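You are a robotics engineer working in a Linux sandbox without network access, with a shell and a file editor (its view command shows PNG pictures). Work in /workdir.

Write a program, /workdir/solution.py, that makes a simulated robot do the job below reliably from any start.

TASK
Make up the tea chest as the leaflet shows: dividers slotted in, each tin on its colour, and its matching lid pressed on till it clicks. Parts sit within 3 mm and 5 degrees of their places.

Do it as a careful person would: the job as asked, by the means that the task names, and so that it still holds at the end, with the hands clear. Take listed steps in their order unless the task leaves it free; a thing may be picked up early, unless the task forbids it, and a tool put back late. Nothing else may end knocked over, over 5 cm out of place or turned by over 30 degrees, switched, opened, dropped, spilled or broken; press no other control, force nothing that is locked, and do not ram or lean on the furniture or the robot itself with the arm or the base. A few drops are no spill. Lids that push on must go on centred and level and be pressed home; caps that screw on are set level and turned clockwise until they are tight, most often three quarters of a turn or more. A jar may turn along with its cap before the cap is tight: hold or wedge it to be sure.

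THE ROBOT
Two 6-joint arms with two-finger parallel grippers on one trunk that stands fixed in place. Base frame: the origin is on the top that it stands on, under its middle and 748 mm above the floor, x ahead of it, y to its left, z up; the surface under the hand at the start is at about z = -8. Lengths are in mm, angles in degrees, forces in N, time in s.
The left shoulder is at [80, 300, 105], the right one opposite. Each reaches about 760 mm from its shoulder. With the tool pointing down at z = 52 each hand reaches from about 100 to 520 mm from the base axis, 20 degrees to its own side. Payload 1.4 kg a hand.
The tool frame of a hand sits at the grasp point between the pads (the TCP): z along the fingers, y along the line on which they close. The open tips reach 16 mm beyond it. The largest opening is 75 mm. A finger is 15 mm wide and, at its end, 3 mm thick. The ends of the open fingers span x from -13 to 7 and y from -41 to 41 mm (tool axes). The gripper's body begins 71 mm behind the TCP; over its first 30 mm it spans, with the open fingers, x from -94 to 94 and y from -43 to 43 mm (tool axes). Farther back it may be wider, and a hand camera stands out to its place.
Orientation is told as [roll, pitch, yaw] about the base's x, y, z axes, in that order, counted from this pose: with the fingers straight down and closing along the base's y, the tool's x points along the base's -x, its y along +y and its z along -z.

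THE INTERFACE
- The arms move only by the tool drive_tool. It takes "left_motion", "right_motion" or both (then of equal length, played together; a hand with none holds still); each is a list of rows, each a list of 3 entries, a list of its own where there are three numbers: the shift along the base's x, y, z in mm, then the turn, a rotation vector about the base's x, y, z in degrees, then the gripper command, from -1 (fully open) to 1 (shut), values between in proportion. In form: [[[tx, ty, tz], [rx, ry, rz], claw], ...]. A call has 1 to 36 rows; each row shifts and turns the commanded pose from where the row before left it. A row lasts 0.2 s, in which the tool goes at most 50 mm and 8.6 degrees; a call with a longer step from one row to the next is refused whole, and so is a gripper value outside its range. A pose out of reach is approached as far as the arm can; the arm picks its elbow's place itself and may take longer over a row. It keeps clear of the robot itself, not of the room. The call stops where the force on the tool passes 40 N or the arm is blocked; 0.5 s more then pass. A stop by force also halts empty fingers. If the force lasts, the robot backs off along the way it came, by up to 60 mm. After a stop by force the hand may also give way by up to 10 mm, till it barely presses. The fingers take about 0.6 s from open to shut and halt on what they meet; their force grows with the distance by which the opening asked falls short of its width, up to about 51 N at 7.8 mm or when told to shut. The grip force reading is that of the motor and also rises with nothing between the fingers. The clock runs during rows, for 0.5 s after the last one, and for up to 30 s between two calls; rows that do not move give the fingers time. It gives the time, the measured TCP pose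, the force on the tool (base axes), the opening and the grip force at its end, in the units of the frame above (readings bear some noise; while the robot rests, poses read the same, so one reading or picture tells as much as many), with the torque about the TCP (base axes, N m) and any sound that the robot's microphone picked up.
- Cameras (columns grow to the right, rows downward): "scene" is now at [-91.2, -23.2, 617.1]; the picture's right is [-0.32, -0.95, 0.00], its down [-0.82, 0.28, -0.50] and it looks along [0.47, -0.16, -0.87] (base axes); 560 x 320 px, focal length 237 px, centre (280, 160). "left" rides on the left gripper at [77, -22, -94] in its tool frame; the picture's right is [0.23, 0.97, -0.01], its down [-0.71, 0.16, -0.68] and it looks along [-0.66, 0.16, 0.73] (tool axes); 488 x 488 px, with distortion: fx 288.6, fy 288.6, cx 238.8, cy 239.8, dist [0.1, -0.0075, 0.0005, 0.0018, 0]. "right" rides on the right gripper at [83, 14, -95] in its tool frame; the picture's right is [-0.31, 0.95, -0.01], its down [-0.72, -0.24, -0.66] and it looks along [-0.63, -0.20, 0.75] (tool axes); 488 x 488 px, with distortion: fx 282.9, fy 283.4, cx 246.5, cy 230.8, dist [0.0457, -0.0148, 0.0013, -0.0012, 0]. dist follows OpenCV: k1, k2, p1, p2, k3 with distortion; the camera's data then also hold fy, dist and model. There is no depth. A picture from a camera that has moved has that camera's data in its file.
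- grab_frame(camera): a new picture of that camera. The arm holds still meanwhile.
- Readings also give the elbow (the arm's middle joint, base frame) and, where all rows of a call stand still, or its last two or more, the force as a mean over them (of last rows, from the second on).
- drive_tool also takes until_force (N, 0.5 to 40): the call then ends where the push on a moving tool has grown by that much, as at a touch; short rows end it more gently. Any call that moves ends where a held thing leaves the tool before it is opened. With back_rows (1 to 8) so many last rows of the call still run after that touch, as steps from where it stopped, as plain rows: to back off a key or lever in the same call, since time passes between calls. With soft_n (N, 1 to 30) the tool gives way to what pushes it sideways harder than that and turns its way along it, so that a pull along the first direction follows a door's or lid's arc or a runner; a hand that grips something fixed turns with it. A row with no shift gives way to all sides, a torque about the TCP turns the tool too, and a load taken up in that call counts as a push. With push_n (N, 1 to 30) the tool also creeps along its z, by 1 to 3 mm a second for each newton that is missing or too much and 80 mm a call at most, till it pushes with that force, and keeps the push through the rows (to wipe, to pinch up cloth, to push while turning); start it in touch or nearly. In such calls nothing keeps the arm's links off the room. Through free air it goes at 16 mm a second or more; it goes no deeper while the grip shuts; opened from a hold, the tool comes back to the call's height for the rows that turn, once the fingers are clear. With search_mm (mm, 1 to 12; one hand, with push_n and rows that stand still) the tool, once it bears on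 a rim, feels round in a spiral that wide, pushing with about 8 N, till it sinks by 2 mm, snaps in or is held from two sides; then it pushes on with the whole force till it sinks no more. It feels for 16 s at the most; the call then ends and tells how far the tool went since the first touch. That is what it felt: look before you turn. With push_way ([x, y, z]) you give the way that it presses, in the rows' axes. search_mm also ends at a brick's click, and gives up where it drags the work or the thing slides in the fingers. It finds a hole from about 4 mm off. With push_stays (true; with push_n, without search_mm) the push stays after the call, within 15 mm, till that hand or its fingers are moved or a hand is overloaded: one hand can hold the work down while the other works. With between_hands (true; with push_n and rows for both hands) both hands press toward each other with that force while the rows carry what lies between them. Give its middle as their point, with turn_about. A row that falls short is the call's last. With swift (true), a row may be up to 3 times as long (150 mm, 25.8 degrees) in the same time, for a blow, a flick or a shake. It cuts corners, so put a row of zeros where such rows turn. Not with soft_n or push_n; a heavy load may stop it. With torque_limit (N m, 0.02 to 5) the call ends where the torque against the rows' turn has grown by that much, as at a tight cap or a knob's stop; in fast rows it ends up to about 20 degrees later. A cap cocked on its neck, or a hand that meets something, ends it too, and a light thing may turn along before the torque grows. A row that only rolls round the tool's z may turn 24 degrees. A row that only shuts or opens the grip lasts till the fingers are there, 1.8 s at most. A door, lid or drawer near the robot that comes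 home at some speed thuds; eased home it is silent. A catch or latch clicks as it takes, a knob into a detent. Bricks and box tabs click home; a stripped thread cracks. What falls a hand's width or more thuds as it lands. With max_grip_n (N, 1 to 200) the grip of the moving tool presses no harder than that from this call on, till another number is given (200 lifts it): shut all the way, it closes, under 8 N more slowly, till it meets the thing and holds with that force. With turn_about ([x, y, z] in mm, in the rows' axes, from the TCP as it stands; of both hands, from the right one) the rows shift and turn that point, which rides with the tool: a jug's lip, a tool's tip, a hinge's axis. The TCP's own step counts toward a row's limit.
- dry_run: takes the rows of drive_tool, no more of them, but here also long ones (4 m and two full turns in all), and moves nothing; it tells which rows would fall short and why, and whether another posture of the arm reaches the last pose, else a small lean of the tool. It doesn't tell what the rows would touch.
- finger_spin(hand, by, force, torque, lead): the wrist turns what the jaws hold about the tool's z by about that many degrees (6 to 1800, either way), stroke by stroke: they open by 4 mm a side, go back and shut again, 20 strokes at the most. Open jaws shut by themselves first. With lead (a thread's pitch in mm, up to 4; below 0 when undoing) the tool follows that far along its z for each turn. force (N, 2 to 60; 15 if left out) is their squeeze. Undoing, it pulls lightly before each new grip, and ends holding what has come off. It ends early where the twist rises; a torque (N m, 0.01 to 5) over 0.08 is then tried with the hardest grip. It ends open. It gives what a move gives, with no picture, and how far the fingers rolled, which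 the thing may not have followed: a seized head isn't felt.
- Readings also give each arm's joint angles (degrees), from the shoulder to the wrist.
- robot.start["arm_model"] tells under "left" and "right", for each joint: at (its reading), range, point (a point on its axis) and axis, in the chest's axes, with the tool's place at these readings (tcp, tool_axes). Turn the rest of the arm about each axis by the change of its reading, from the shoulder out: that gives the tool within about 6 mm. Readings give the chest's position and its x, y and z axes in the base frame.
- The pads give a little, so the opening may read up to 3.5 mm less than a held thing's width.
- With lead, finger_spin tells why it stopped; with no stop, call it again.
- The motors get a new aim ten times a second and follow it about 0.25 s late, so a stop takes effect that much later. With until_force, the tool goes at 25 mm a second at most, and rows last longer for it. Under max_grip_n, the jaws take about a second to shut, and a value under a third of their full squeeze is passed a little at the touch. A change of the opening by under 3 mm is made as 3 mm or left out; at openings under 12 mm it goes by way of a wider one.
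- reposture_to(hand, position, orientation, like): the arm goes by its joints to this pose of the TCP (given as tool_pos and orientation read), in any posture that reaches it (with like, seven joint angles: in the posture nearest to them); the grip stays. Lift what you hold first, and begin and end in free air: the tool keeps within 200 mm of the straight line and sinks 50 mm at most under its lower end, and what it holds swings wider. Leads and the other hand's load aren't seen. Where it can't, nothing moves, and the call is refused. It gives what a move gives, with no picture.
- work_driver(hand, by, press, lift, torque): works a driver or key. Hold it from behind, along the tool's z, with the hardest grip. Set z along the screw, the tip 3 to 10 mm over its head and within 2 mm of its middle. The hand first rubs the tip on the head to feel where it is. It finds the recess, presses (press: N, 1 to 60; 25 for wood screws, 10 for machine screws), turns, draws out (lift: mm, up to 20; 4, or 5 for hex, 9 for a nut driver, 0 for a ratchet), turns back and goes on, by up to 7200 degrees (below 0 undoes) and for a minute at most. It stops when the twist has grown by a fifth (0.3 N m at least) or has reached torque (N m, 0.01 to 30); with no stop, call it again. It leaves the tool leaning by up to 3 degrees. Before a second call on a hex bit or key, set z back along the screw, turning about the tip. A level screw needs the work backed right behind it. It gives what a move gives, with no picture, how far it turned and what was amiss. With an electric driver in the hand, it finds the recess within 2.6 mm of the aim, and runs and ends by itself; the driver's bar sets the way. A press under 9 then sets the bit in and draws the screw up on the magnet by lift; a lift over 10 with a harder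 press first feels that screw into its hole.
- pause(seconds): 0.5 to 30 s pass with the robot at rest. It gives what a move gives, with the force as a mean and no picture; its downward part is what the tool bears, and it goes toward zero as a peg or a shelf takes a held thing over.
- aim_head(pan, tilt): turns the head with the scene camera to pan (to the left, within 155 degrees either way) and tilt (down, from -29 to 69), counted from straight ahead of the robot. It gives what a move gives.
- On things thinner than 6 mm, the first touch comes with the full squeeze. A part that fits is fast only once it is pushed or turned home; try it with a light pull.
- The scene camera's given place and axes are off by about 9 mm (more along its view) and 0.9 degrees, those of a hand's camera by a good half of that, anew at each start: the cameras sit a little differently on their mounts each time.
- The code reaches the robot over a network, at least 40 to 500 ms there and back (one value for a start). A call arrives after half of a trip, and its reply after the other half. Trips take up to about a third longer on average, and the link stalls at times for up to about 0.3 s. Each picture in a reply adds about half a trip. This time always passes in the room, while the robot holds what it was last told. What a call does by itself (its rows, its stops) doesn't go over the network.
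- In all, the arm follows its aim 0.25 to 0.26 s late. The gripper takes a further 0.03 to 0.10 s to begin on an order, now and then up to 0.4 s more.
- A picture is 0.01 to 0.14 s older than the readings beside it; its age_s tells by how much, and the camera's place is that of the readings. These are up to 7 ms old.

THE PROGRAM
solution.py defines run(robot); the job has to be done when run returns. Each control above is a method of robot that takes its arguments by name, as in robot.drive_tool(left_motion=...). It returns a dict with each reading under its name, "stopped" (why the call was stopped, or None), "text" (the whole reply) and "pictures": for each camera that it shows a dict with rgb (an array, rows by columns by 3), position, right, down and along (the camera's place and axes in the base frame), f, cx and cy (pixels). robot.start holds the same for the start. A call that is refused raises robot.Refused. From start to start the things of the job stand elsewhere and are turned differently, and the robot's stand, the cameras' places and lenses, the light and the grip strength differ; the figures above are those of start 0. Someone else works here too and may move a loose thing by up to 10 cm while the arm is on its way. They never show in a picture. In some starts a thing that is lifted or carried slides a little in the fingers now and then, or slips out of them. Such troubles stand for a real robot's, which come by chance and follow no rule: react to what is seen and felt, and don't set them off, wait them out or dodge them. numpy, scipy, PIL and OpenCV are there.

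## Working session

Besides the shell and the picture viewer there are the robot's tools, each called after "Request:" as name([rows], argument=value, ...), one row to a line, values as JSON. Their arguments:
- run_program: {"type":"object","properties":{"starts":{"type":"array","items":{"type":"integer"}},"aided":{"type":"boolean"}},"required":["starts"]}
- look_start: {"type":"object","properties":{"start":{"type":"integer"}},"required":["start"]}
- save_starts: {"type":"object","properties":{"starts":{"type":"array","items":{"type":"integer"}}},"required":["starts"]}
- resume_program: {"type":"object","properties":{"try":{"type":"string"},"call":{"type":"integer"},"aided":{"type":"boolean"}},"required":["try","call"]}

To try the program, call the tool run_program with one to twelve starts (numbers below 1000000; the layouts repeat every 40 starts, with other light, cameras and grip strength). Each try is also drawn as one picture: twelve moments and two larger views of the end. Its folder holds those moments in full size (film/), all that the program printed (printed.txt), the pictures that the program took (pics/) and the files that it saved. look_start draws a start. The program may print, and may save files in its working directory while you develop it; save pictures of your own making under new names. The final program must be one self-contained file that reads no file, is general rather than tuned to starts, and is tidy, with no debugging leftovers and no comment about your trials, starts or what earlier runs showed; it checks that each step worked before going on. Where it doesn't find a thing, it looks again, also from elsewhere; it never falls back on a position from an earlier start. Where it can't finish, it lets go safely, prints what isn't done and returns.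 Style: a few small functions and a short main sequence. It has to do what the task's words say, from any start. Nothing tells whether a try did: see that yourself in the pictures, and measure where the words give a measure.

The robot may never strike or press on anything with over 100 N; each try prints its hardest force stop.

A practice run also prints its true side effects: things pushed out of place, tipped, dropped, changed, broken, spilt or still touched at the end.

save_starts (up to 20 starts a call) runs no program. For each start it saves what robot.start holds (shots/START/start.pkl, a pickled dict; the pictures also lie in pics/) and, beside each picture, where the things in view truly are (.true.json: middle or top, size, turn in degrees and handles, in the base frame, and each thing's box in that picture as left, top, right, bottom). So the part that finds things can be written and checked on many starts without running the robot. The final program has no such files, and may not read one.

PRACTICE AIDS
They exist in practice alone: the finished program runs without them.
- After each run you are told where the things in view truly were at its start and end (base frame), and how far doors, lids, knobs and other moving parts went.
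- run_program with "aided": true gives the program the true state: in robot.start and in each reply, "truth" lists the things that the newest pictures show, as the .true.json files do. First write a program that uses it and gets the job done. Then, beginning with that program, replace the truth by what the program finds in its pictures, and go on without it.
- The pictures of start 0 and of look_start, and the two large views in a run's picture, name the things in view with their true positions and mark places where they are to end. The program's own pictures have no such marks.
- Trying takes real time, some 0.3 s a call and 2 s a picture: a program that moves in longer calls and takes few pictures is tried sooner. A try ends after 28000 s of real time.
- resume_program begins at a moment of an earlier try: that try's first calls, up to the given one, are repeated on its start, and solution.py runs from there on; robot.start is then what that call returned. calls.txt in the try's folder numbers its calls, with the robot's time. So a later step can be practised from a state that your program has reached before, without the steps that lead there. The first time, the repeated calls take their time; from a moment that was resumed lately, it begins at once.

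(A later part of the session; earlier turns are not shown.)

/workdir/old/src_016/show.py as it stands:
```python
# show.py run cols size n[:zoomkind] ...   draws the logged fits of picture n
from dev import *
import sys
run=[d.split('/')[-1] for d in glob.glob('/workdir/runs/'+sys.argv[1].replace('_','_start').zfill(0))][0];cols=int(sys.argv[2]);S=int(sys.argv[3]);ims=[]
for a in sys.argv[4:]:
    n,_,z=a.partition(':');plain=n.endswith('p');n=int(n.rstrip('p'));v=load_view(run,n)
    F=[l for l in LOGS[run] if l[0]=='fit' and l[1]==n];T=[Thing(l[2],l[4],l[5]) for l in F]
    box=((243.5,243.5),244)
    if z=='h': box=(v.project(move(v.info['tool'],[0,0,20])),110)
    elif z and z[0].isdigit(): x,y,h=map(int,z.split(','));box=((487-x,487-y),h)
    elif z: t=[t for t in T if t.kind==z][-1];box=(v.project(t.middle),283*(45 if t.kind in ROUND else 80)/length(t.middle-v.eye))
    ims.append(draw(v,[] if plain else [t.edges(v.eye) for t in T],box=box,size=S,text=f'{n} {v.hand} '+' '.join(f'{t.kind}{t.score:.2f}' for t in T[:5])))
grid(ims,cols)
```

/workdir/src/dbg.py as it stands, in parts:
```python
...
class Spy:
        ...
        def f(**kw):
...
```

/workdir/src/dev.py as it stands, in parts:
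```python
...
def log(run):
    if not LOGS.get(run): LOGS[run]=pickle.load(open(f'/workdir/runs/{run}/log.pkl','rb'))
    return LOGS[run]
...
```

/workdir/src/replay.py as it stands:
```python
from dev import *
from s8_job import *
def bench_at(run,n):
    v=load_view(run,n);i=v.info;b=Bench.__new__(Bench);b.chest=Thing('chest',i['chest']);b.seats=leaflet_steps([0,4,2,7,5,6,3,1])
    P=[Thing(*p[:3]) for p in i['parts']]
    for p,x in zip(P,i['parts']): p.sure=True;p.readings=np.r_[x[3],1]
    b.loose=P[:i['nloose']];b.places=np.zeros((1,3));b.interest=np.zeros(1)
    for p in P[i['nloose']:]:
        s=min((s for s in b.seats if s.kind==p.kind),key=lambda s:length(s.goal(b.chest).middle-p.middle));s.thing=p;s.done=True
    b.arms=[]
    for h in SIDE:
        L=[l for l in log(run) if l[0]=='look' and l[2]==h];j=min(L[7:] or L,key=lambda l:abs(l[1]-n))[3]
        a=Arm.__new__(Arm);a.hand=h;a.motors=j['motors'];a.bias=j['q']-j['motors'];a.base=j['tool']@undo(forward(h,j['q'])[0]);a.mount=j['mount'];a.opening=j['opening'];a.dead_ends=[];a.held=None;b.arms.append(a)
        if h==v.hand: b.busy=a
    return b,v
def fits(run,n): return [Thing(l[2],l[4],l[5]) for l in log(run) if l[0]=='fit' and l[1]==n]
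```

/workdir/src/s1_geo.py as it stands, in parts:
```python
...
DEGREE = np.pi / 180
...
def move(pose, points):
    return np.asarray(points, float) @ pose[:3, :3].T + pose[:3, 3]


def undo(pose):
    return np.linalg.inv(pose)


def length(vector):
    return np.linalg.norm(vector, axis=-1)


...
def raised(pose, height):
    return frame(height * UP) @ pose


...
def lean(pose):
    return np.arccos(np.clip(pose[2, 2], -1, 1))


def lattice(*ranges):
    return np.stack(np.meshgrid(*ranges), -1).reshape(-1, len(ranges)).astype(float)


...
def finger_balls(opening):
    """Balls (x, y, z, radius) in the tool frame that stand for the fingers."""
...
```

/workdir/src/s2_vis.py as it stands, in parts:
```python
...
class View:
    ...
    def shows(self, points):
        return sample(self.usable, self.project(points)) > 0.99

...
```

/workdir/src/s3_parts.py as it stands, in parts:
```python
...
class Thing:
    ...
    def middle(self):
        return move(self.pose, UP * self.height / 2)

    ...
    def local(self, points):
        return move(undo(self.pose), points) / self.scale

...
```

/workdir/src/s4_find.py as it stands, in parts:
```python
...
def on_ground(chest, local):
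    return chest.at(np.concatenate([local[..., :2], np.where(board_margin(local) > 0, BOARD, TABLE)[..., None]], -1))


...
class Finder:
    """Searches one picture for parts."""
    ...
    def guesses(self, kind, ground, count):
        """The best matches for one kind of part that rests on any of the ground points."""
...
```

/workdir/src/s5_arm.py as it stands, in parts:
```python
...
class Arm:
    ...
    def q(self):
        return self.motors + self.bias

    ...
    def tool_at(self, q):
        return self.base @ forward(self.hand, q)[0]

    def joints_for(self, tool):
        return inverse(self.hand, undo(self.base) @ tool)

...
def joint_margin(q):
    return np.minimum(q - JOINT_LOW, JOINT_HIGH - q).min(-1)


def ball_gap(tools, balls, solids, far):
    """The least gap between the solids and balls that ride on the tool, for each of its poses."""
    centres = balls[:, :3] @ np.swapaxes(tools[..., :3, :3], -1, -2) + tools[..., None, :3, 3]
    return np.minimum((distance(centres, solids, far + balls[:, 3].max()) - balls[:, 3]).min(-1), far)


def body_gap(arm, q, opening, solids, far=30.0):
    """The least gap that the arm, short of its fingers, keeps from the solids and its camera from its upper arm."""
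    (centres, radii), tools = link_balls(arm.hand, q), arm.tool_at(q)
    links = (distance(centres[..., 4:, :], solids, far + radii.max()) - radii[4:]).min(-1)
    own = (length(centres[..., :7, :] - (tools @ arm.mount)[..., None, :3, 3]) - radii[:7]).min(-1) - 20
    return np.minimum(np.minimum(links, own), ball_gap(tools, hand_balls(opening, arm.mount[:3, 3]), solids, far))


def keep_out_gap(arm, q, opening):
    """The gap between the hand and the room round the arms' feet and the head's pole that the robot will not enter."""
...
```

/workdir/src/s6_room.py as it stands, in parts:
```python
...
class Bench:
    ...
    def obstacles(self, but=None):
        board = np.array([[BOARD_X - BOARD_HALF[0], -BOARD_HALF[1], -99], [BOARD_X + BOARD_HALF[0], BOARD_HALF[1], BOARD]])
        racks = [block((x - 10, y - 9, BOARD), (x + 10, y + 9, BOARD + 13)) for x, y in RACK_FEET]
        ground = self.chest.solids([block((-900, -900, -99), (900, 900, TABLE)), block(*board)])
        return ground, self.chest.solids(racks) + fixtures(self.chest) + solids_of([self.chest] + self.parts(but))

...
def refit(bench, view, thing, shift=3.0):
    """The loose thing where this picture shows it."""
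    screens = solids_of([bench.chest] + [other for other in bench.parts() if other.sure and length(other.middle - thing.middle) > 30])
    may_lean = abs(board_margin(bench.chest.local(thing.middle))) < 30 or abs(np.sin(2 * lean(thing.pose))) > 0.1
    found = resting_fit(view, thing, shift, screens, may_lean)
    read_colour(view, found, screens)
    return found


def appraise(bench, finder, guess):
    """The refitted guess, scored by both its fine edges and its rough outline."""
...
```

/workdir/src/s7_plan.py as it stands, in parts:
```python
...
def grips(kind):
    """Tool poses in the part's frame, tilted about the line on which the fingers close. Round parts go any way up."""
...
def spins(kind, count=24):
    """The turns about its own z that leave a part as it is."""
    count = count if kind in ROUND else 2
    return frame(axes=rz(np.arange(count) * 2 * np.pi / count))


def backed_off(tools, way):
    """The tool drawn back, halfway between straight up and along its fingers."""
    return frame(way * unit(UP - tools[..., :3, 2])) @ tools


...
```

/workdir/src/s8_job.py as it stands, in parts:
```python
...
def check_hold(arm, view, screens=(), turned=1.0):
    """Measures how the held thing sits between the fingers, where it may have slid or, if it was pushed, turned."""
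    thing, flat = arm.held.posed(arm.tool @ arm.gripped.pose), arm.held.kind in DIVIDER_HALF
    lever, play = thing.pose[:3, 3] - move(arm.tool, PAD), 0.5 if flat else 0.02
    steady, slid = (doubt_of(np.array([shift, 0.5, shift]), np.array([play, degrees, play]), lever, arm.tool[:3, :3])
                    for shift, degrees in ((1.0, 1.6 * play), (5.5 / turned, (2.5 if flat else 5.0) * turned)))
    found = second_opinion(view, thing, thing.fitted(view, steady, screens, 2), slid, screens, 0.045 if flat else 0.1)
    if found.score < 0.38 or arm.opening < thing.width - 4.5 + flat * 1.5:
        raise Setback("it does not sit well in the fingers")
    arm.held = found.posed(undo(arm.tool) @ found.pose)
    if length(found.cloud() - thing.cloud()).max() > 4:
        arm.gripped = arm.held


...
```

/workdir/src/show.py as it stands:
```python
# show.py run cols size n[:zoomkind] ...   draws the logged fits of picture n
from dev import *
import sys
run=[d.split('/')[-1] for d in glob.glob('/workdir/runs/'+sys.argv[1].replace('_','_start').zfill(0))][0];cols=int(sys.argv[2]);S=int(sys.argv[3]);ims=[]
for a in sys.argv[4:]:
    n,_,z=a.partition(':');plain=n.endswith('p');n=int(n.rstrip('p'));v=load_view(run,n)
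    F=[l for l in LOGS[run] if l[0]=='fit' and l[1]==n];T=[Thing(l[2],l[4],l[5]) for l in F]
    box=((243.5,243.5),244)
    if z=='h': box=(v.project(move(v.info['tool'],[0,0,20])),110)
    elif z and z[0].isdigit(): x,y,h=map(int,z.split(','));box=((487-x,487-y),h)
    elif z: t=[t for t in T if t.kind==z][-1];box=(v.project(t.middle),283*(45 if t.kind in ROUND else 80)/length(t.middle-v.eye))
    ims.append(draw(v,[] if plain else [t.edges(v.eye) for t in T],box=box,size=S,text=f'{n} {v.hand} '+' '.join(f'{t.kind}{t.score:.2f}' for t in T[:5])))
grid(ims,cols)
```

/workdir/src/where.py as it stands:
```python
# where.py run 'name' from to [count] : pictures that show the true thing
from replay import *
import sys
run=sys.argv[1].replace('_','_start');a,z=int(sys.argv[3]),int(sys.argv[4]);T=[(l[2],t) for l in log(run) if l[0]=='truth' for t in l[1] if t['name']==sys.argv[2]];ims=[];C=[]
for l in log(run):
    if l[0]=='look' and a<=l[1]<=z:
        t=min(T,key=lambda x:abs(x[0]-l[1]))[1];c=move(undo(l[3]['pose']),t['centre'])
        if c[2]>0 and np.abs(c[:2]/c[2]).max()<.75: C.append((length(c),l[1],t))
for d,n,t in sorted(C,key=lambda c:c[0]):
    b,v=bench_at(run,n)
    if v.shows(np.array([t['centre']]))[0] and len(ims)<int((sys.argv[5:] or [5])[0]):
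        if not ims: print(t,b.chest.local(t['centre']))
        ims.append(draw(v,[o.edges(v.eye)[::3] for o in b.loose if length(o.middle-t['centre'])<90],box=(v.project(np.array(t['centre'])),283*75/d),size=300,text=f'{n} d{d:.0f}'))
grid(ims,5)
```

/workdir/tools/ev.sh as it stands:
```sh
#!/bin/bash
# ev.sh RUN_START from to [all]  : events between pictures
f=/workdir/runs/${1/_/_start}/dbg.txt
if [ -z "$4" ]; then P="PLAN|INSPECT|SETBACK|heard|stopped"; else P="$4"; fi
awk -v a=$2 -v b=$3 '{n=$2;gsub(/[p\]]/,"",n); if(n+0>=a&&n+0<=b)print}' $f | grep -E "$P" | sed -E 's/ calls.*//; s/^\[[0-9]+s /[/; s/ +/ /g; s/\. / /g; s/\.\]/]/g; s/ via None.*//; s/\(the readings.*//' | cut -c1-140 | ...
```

View /workdir/pics/m.png

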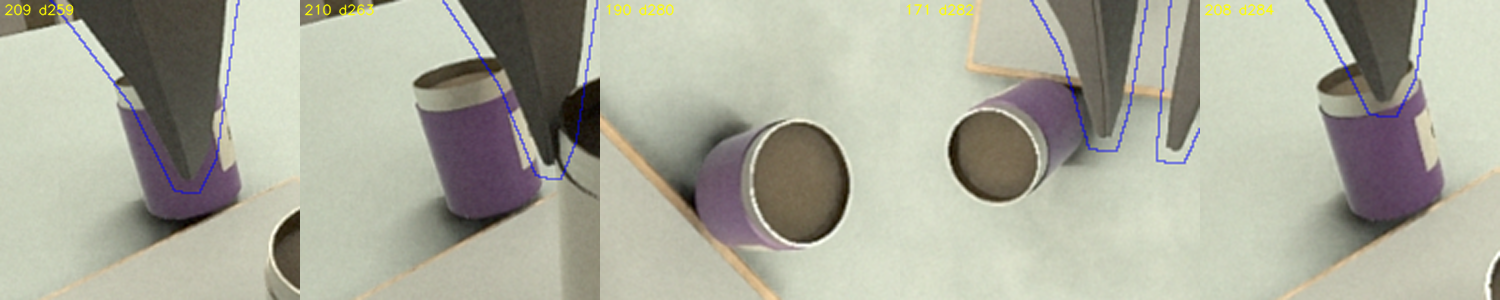

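```bash
cd /workdir/src; export OMP_NUM_THREADS=1; sed -i 's/thing.middle))) < 30 or abs(np.sin/thing.middle))) < 45 or abs(np.sin/' s6_room.py; cat > t.py <<'E'
from replay import *
run='018_start18';P=np.array([463,501,24.])
for l in log(run):
    if l[0]=='look' and 14<l[1]<215:
        c=move(undo(l[3]['pose']),P)
        if c[2]>0 and np.abs(c[:2]/c[2]).max()<.75 and length(c)<480 and l[3]['opening']<15:
            b,v=bench_at(run,l[1])
            if not v.shows(P[None])[0]: continue
            g=on_ground(b.chest,b.chest.local(P)[:2]+lattice(np.arange(-40,41,4),np.arange(-40,41,4)));f=Finder(v);G=f.guesses('tin',g,3)
            print(l[1],round(length(c)),[(round(x.score,2),round(a.score,2),round(lean(a.pose)/DEGREE),bool(a.sure),round(length(a.middle-P))) for x in G for a in [appraise(b,f,x)]].__repr__().replace('np.float64',''))
b,v=bench_at(run,217);print([(t.middle.round(),t.pose[:3,2]) for t in b.loose if t.kind=='tin'],b.arms[0].base[:3,3])
E
python3 t.py; ../tools/ev.sh 018_14 136 141 . | tail -22 | cut -c1-90; python3 show.py 018_14 4 380 189:h 190:h 191:h 191p:h
```

```text
18 444 [((0.62), 0.0, 90, False, 26), ((0.51), (0.5), 0, True, 22), ((0.51), (0.43), 90, True, 50)]
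20 322 []
21 321 [((0.69), (0.8), 15, True, 16), ((0.61), (0.5), 90, True, 24)]
28 314 [((0.57), 0.0, 90, False, 24), ((0.55), (0.79), 15, False, 16)]
35 304 [((0.64), (0.77), 16, False, 16), ((0.6), (0.52), 90, False, 24)]
43 419 [((0.55), 0.0, 90, False, 20)]
130 405 [((0.56), 0.0, 90, False, 24), ((0.55), (0.74), 15, False, 20)]
132 292 [((0.57), 0.0, 90, False, 27)]
133 345 [((0.57), 0.0, 90, False, 24)]
134 363 [((0.65), (0.57), 90, True, 31), ((0.61), (0.87), 15, True, 18)]
141 432 [((0.63), (0.8), 15, True, 19), ((0.56), 0.0, 90, False, 23)]
144 328 [((0.69), (0.6), 90, True, 26), ((0.63), (0.85), 15, True, 16)]
169 386 [((0.51), 0.0, 90, False, 24)]
171 282 [((0.69), (0.81), 14, True, 15), ((0.6), 0.0, 90, False, 27)]
190 280 [((0.72), (0.79), 13, True, 16), ((0.58), (0.52), 94, False, 28)]
192 300 [((0.7), (0.83), 15, True, 15), ((0.64), (0.63), 98, True, 22)]
194 366 [((0.54), 0.0, 90, False, 24), ((0.53), (0.69), 17, False, 18)]
198 285 [((0.74), (0.79), 12, True, 15), ((0.62), (0.57), 92, False, 26), ((0.51), 0.0, 90, False, 23)]
[(array([223., 403.,  31.]), array([ 0.01, -0.01,  1.  ])), (array([153., 331.,  13.]), array([-0.99, -0.12,  0.  ]))] [ 2.66 -2.49 -2.3 ]
[p137] settle 2 [ 0 -0.1 -0.4 0.4 0.2 -0 ]
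[p137] over [-0 0.1 3.9 -0.4 -0.2 0 ]
[p137] sink 6.4 [ 0.1 0.5 -3 0.2 0.8 0.1] open 41.6
[p138] fit chest 0.66 [-0.5 0.8 0.1 -0 -0 0.1]
[p138] fit tin 0.66 [ 0.2 -0.2 0.9 -0 -0 -0 ]
[p138] fit tin 0.78 [ 1.2 -1.2 0.6 -1 -0.7 0 ]
[p138] set_jaws 51.6 [ 0 -0 0.1 -0 -0 0 ] open 51.5
[p138] set_jaws 75.0 [-0.2 -0.1 -0.1 0 0.1 -0 ] open 74.5
[p139] fit chest 0.70 [-1.2 0.1 -0.2 0 0 0 ]
[p139] fit tin 0.81 [ 0.4 -0.3 -0.1 0 -0 0 ]
[p139] INSPECT orange tin [ 0.35 -0.21 -0 ] ln0.0 s0.81 
[p139] PLAN red lid red lid [ 252 -178 13] ln1 s0.91 m1.0 left tilt 17 x 0
[p139] set_jaws 75.0 [0 0 0 0 0 0] open 74.5
[p140] fit lid 0.62 [ 2.8 4.4 2.3 -0 0.1 -0.1]
[p140] fit lid 0.81 [1.4 6.2 4.6 1.1 1.7 0 ]
[p140] scan left 9 8 + [] - []
[p140] SETBACK there is no room for the hand
[p140] set_jaws 84.5 [ 0.3 -0.9 0.2 -0.2 -0.1 -0 ] open 74.5
[p140] PLAN red lid red lid [ 253 -171 18] ln1 s0.90 left tilt 22 x 0
[p140] set_jaws 75.0 [-0 -0.1 0 -0 -0 -0 ] open 74.5
[p141] fit lid 0.86 [ 0.2 -0 -0.2 0 0.1 -0.1]
[p141] scan left 9 8 + [] - []
```

View /workdir/pics/m.png

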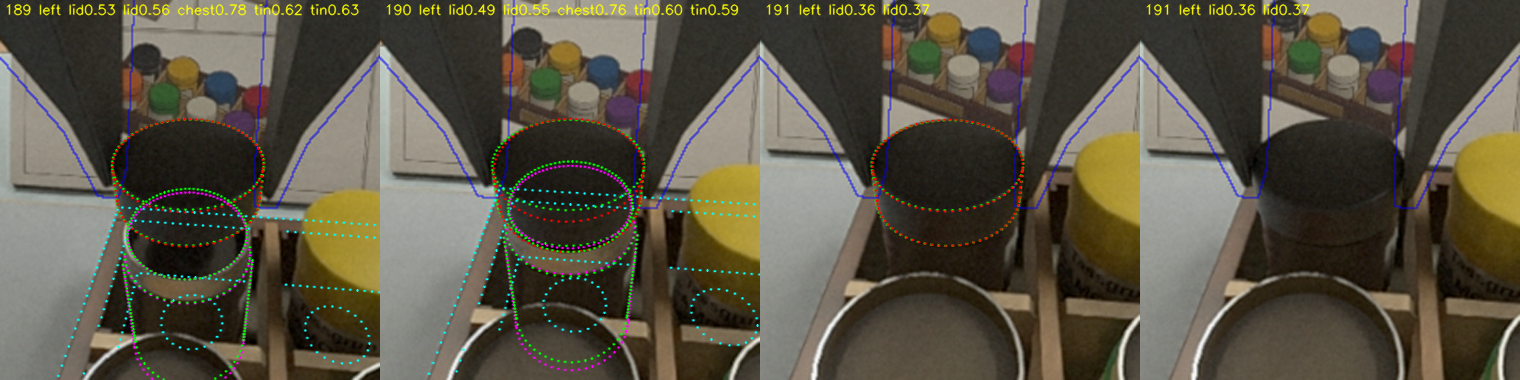

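```bash
cd /workdir/src; export OMP_NUM_THREADS=1; sed -i 's/if found.score < 0.38 or/if found.score < 0.25 or/' s8_job.py; python3 where.py 018_18 'green tea tin' 15 217
```

```text
{'name': 'green tea tin', 'centre': [143.0, 330.0, 12.0], 'size': [42.0, 42.0, 58.0], 'yaw': 97.0, 'tilt': 90, 'foot_top_z': [-13.0, 37.0]} [-273.16  246.72    4.38]
```

View /workdir/pics/m.png

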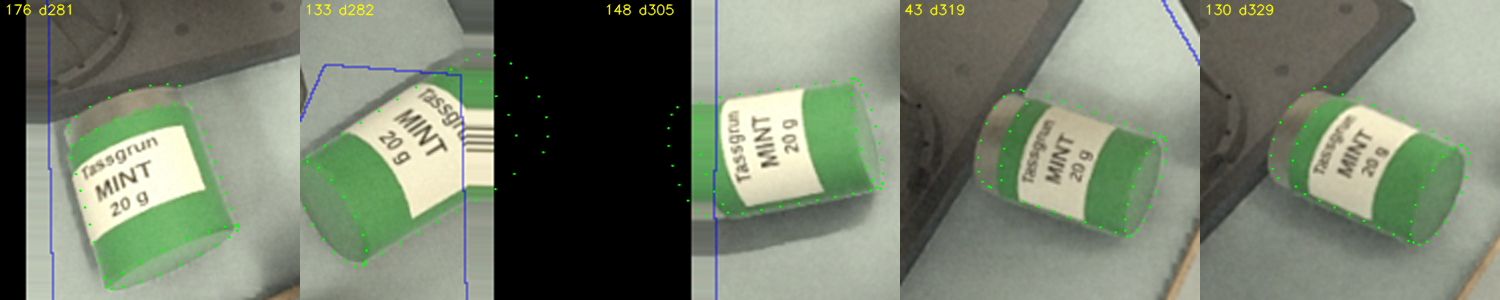

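```bash
cd /workdir/src; export OMP_NUM_THREADS=1; cat > t.py <<'E'
from replay import *
b,v=bench_at('018_start18',217);t=[t for t in b.loose if t.kind=='tin' and t.on_side][0];ground,solids=b.obstacles(t)
for arm in b.arms:
    tools=t.pose@spins('tin',72)@grips('tin')[:,None];q=arm.joints_for(np.array([tools,raised(tools,22),raised(tools,60),backed_off(tools,50)]))
    mg=joint_margin(q-arm.bias)/DEGREE;sl=np.arccos(np.clip(-tools[...,2,2],-1,1))/DEGREE;ok=(mg.min(0)>0)&(sl<64);print(arm.hand,ok.sum())
    rows=[]
    for g,s in zip(*np.nonzero(ok)):
        Q=q[:,g,s];F=finger_balls(t.width+9)
        rows.append([g,s,sl[g,s],mg[:,g,s].min(),ball_gap(arm.tool_at(Q),F,solids,8.).min(),ball_gap(tools[g,s],F,ground,8.),body_gap(arm,Q,t.width+9,ground+solids).min(),keep_out_gap(arm,Q,t.width+9).min(),*(Q[0]/DEGREE)])
    rows=np.array(rows);k=np.minimum.reduce([rows[:,3]-3,rows[:,4]+3,rows[:,5]+3.5,rows[:,6]-1,rows[:,7]+7]);print(rows[np.argsort(-k)[:5]].round().astype(int))
E
python3 t.py; grep -B12 "robot's body" ../runs/018_start{14,20}/dbg.txt | grep -E "PLAN|settle|set_jaws|call" | cut -d/ -f4- | cut -c1-120
```

```text
left 69
[[ 33  16  33   2  -2   5   8  12   7  16 114  83  -8  -5]
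 [ 33  15  35   2   2   3  13  14   5  17 114  83 -11 -10]
 [ 33  14  37   2   5   0   9  17   2  18 114  84 -14 -15]
 [ 33  17  32   2  -5   8   3  10  10  16 114  83  -6   0]
 [ 33  13  40   1   8  -2   5  21   0  19 113  84 -17 -20]]
right 63
[[  34    6   61   18    1   -7   -4  -18   76   47   75    1  -33 -101]
 [  34    7   56   16    0   -6  -10  -21   76   48   70   12  -32 -103]
 [  39   42   61   42   -8  -12  -14   -1   69   60   53   15  -39   73]
 [  39   43   56   34   -2   -8  -15   -7   69   61   46   26  -37   71]
 [  39   44   52   22    2   -5  -15  -12   69   64   37   37  -35   70]]
dbg.txt-[1022s p147]   set_jaws 54.5 [-0.   0.   0.2 -0.  -0.  -0. ] open 54.5
dbg.txt-[1026s p147]   set_jaws 75.0 [ 0.2  0.6 -0.2 -0.   0.1 -0. ] open 74.5
dbg.txt-[1026s p148] INSPECT red lid [-0.08  1.29 -0.  ] ln0.0 s0.82 clicked calls 633
dbg.txt-[1026s p148] PLAN blue lid blue lid [ 143. -206.   11.] ln14 s0.84 m1.3 right tilt -7 x 0 via blue lid [287.  -2
dbg.txt-[1037s p148]   set_jaws 75.0 [-0.2  0.  -0.  -0.   0.1  0. ] open 74.3
dbg.txt:[1047s p149] call 640 drive_tool ["right hand out of reach, approached as far as the arm can: row 8 (row 8: the 
dbg.txt-[643s p93] INSPECT blue tin [ 0.17 -0.42 -0.  ] ln0.0 s0.72  calls 385
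dbg.txt-[643s p93] PLAN yellow tin yellow tin [262. 241.  42.] ln1 s0.87 left tilt 27 x 0 via None 0.1s
dbg.txt-[654s p93]   set_jaws 75.0 [ 0.1 -0.1  0.  -0.  -0.  -0. ] open 74.5
dbg.txt-[665s p95]   set_jaws 54.7 [-0.  -0.5 -1.2  0.1  0.4 -0.2] open 54.3
dbg.txt-[668s p95]   settle 2 [-0.2  0.1 -1.6  0.1  0.6 -0.1]
dbg.txt:[669s p95] call 397 drive_tool ["left hand out of reach, approached as far as the arm can: row 2 (row 2: the arm
```

```bash
cd /workdir/src; wc -l s*.py dbg.py
```

```text
  217 s1_geo.py
  186 s2_vis.py
  136 s3_parts.py
  244 s4_find.py
  204 s5_arm.py
  298 s6_room.py
  127 s7_plan.py
  334 s8_job.py
   16 sb.py
   13 score.py
   13 show.py
   13 slips.py
   93 dbg.py
 1894 total
```

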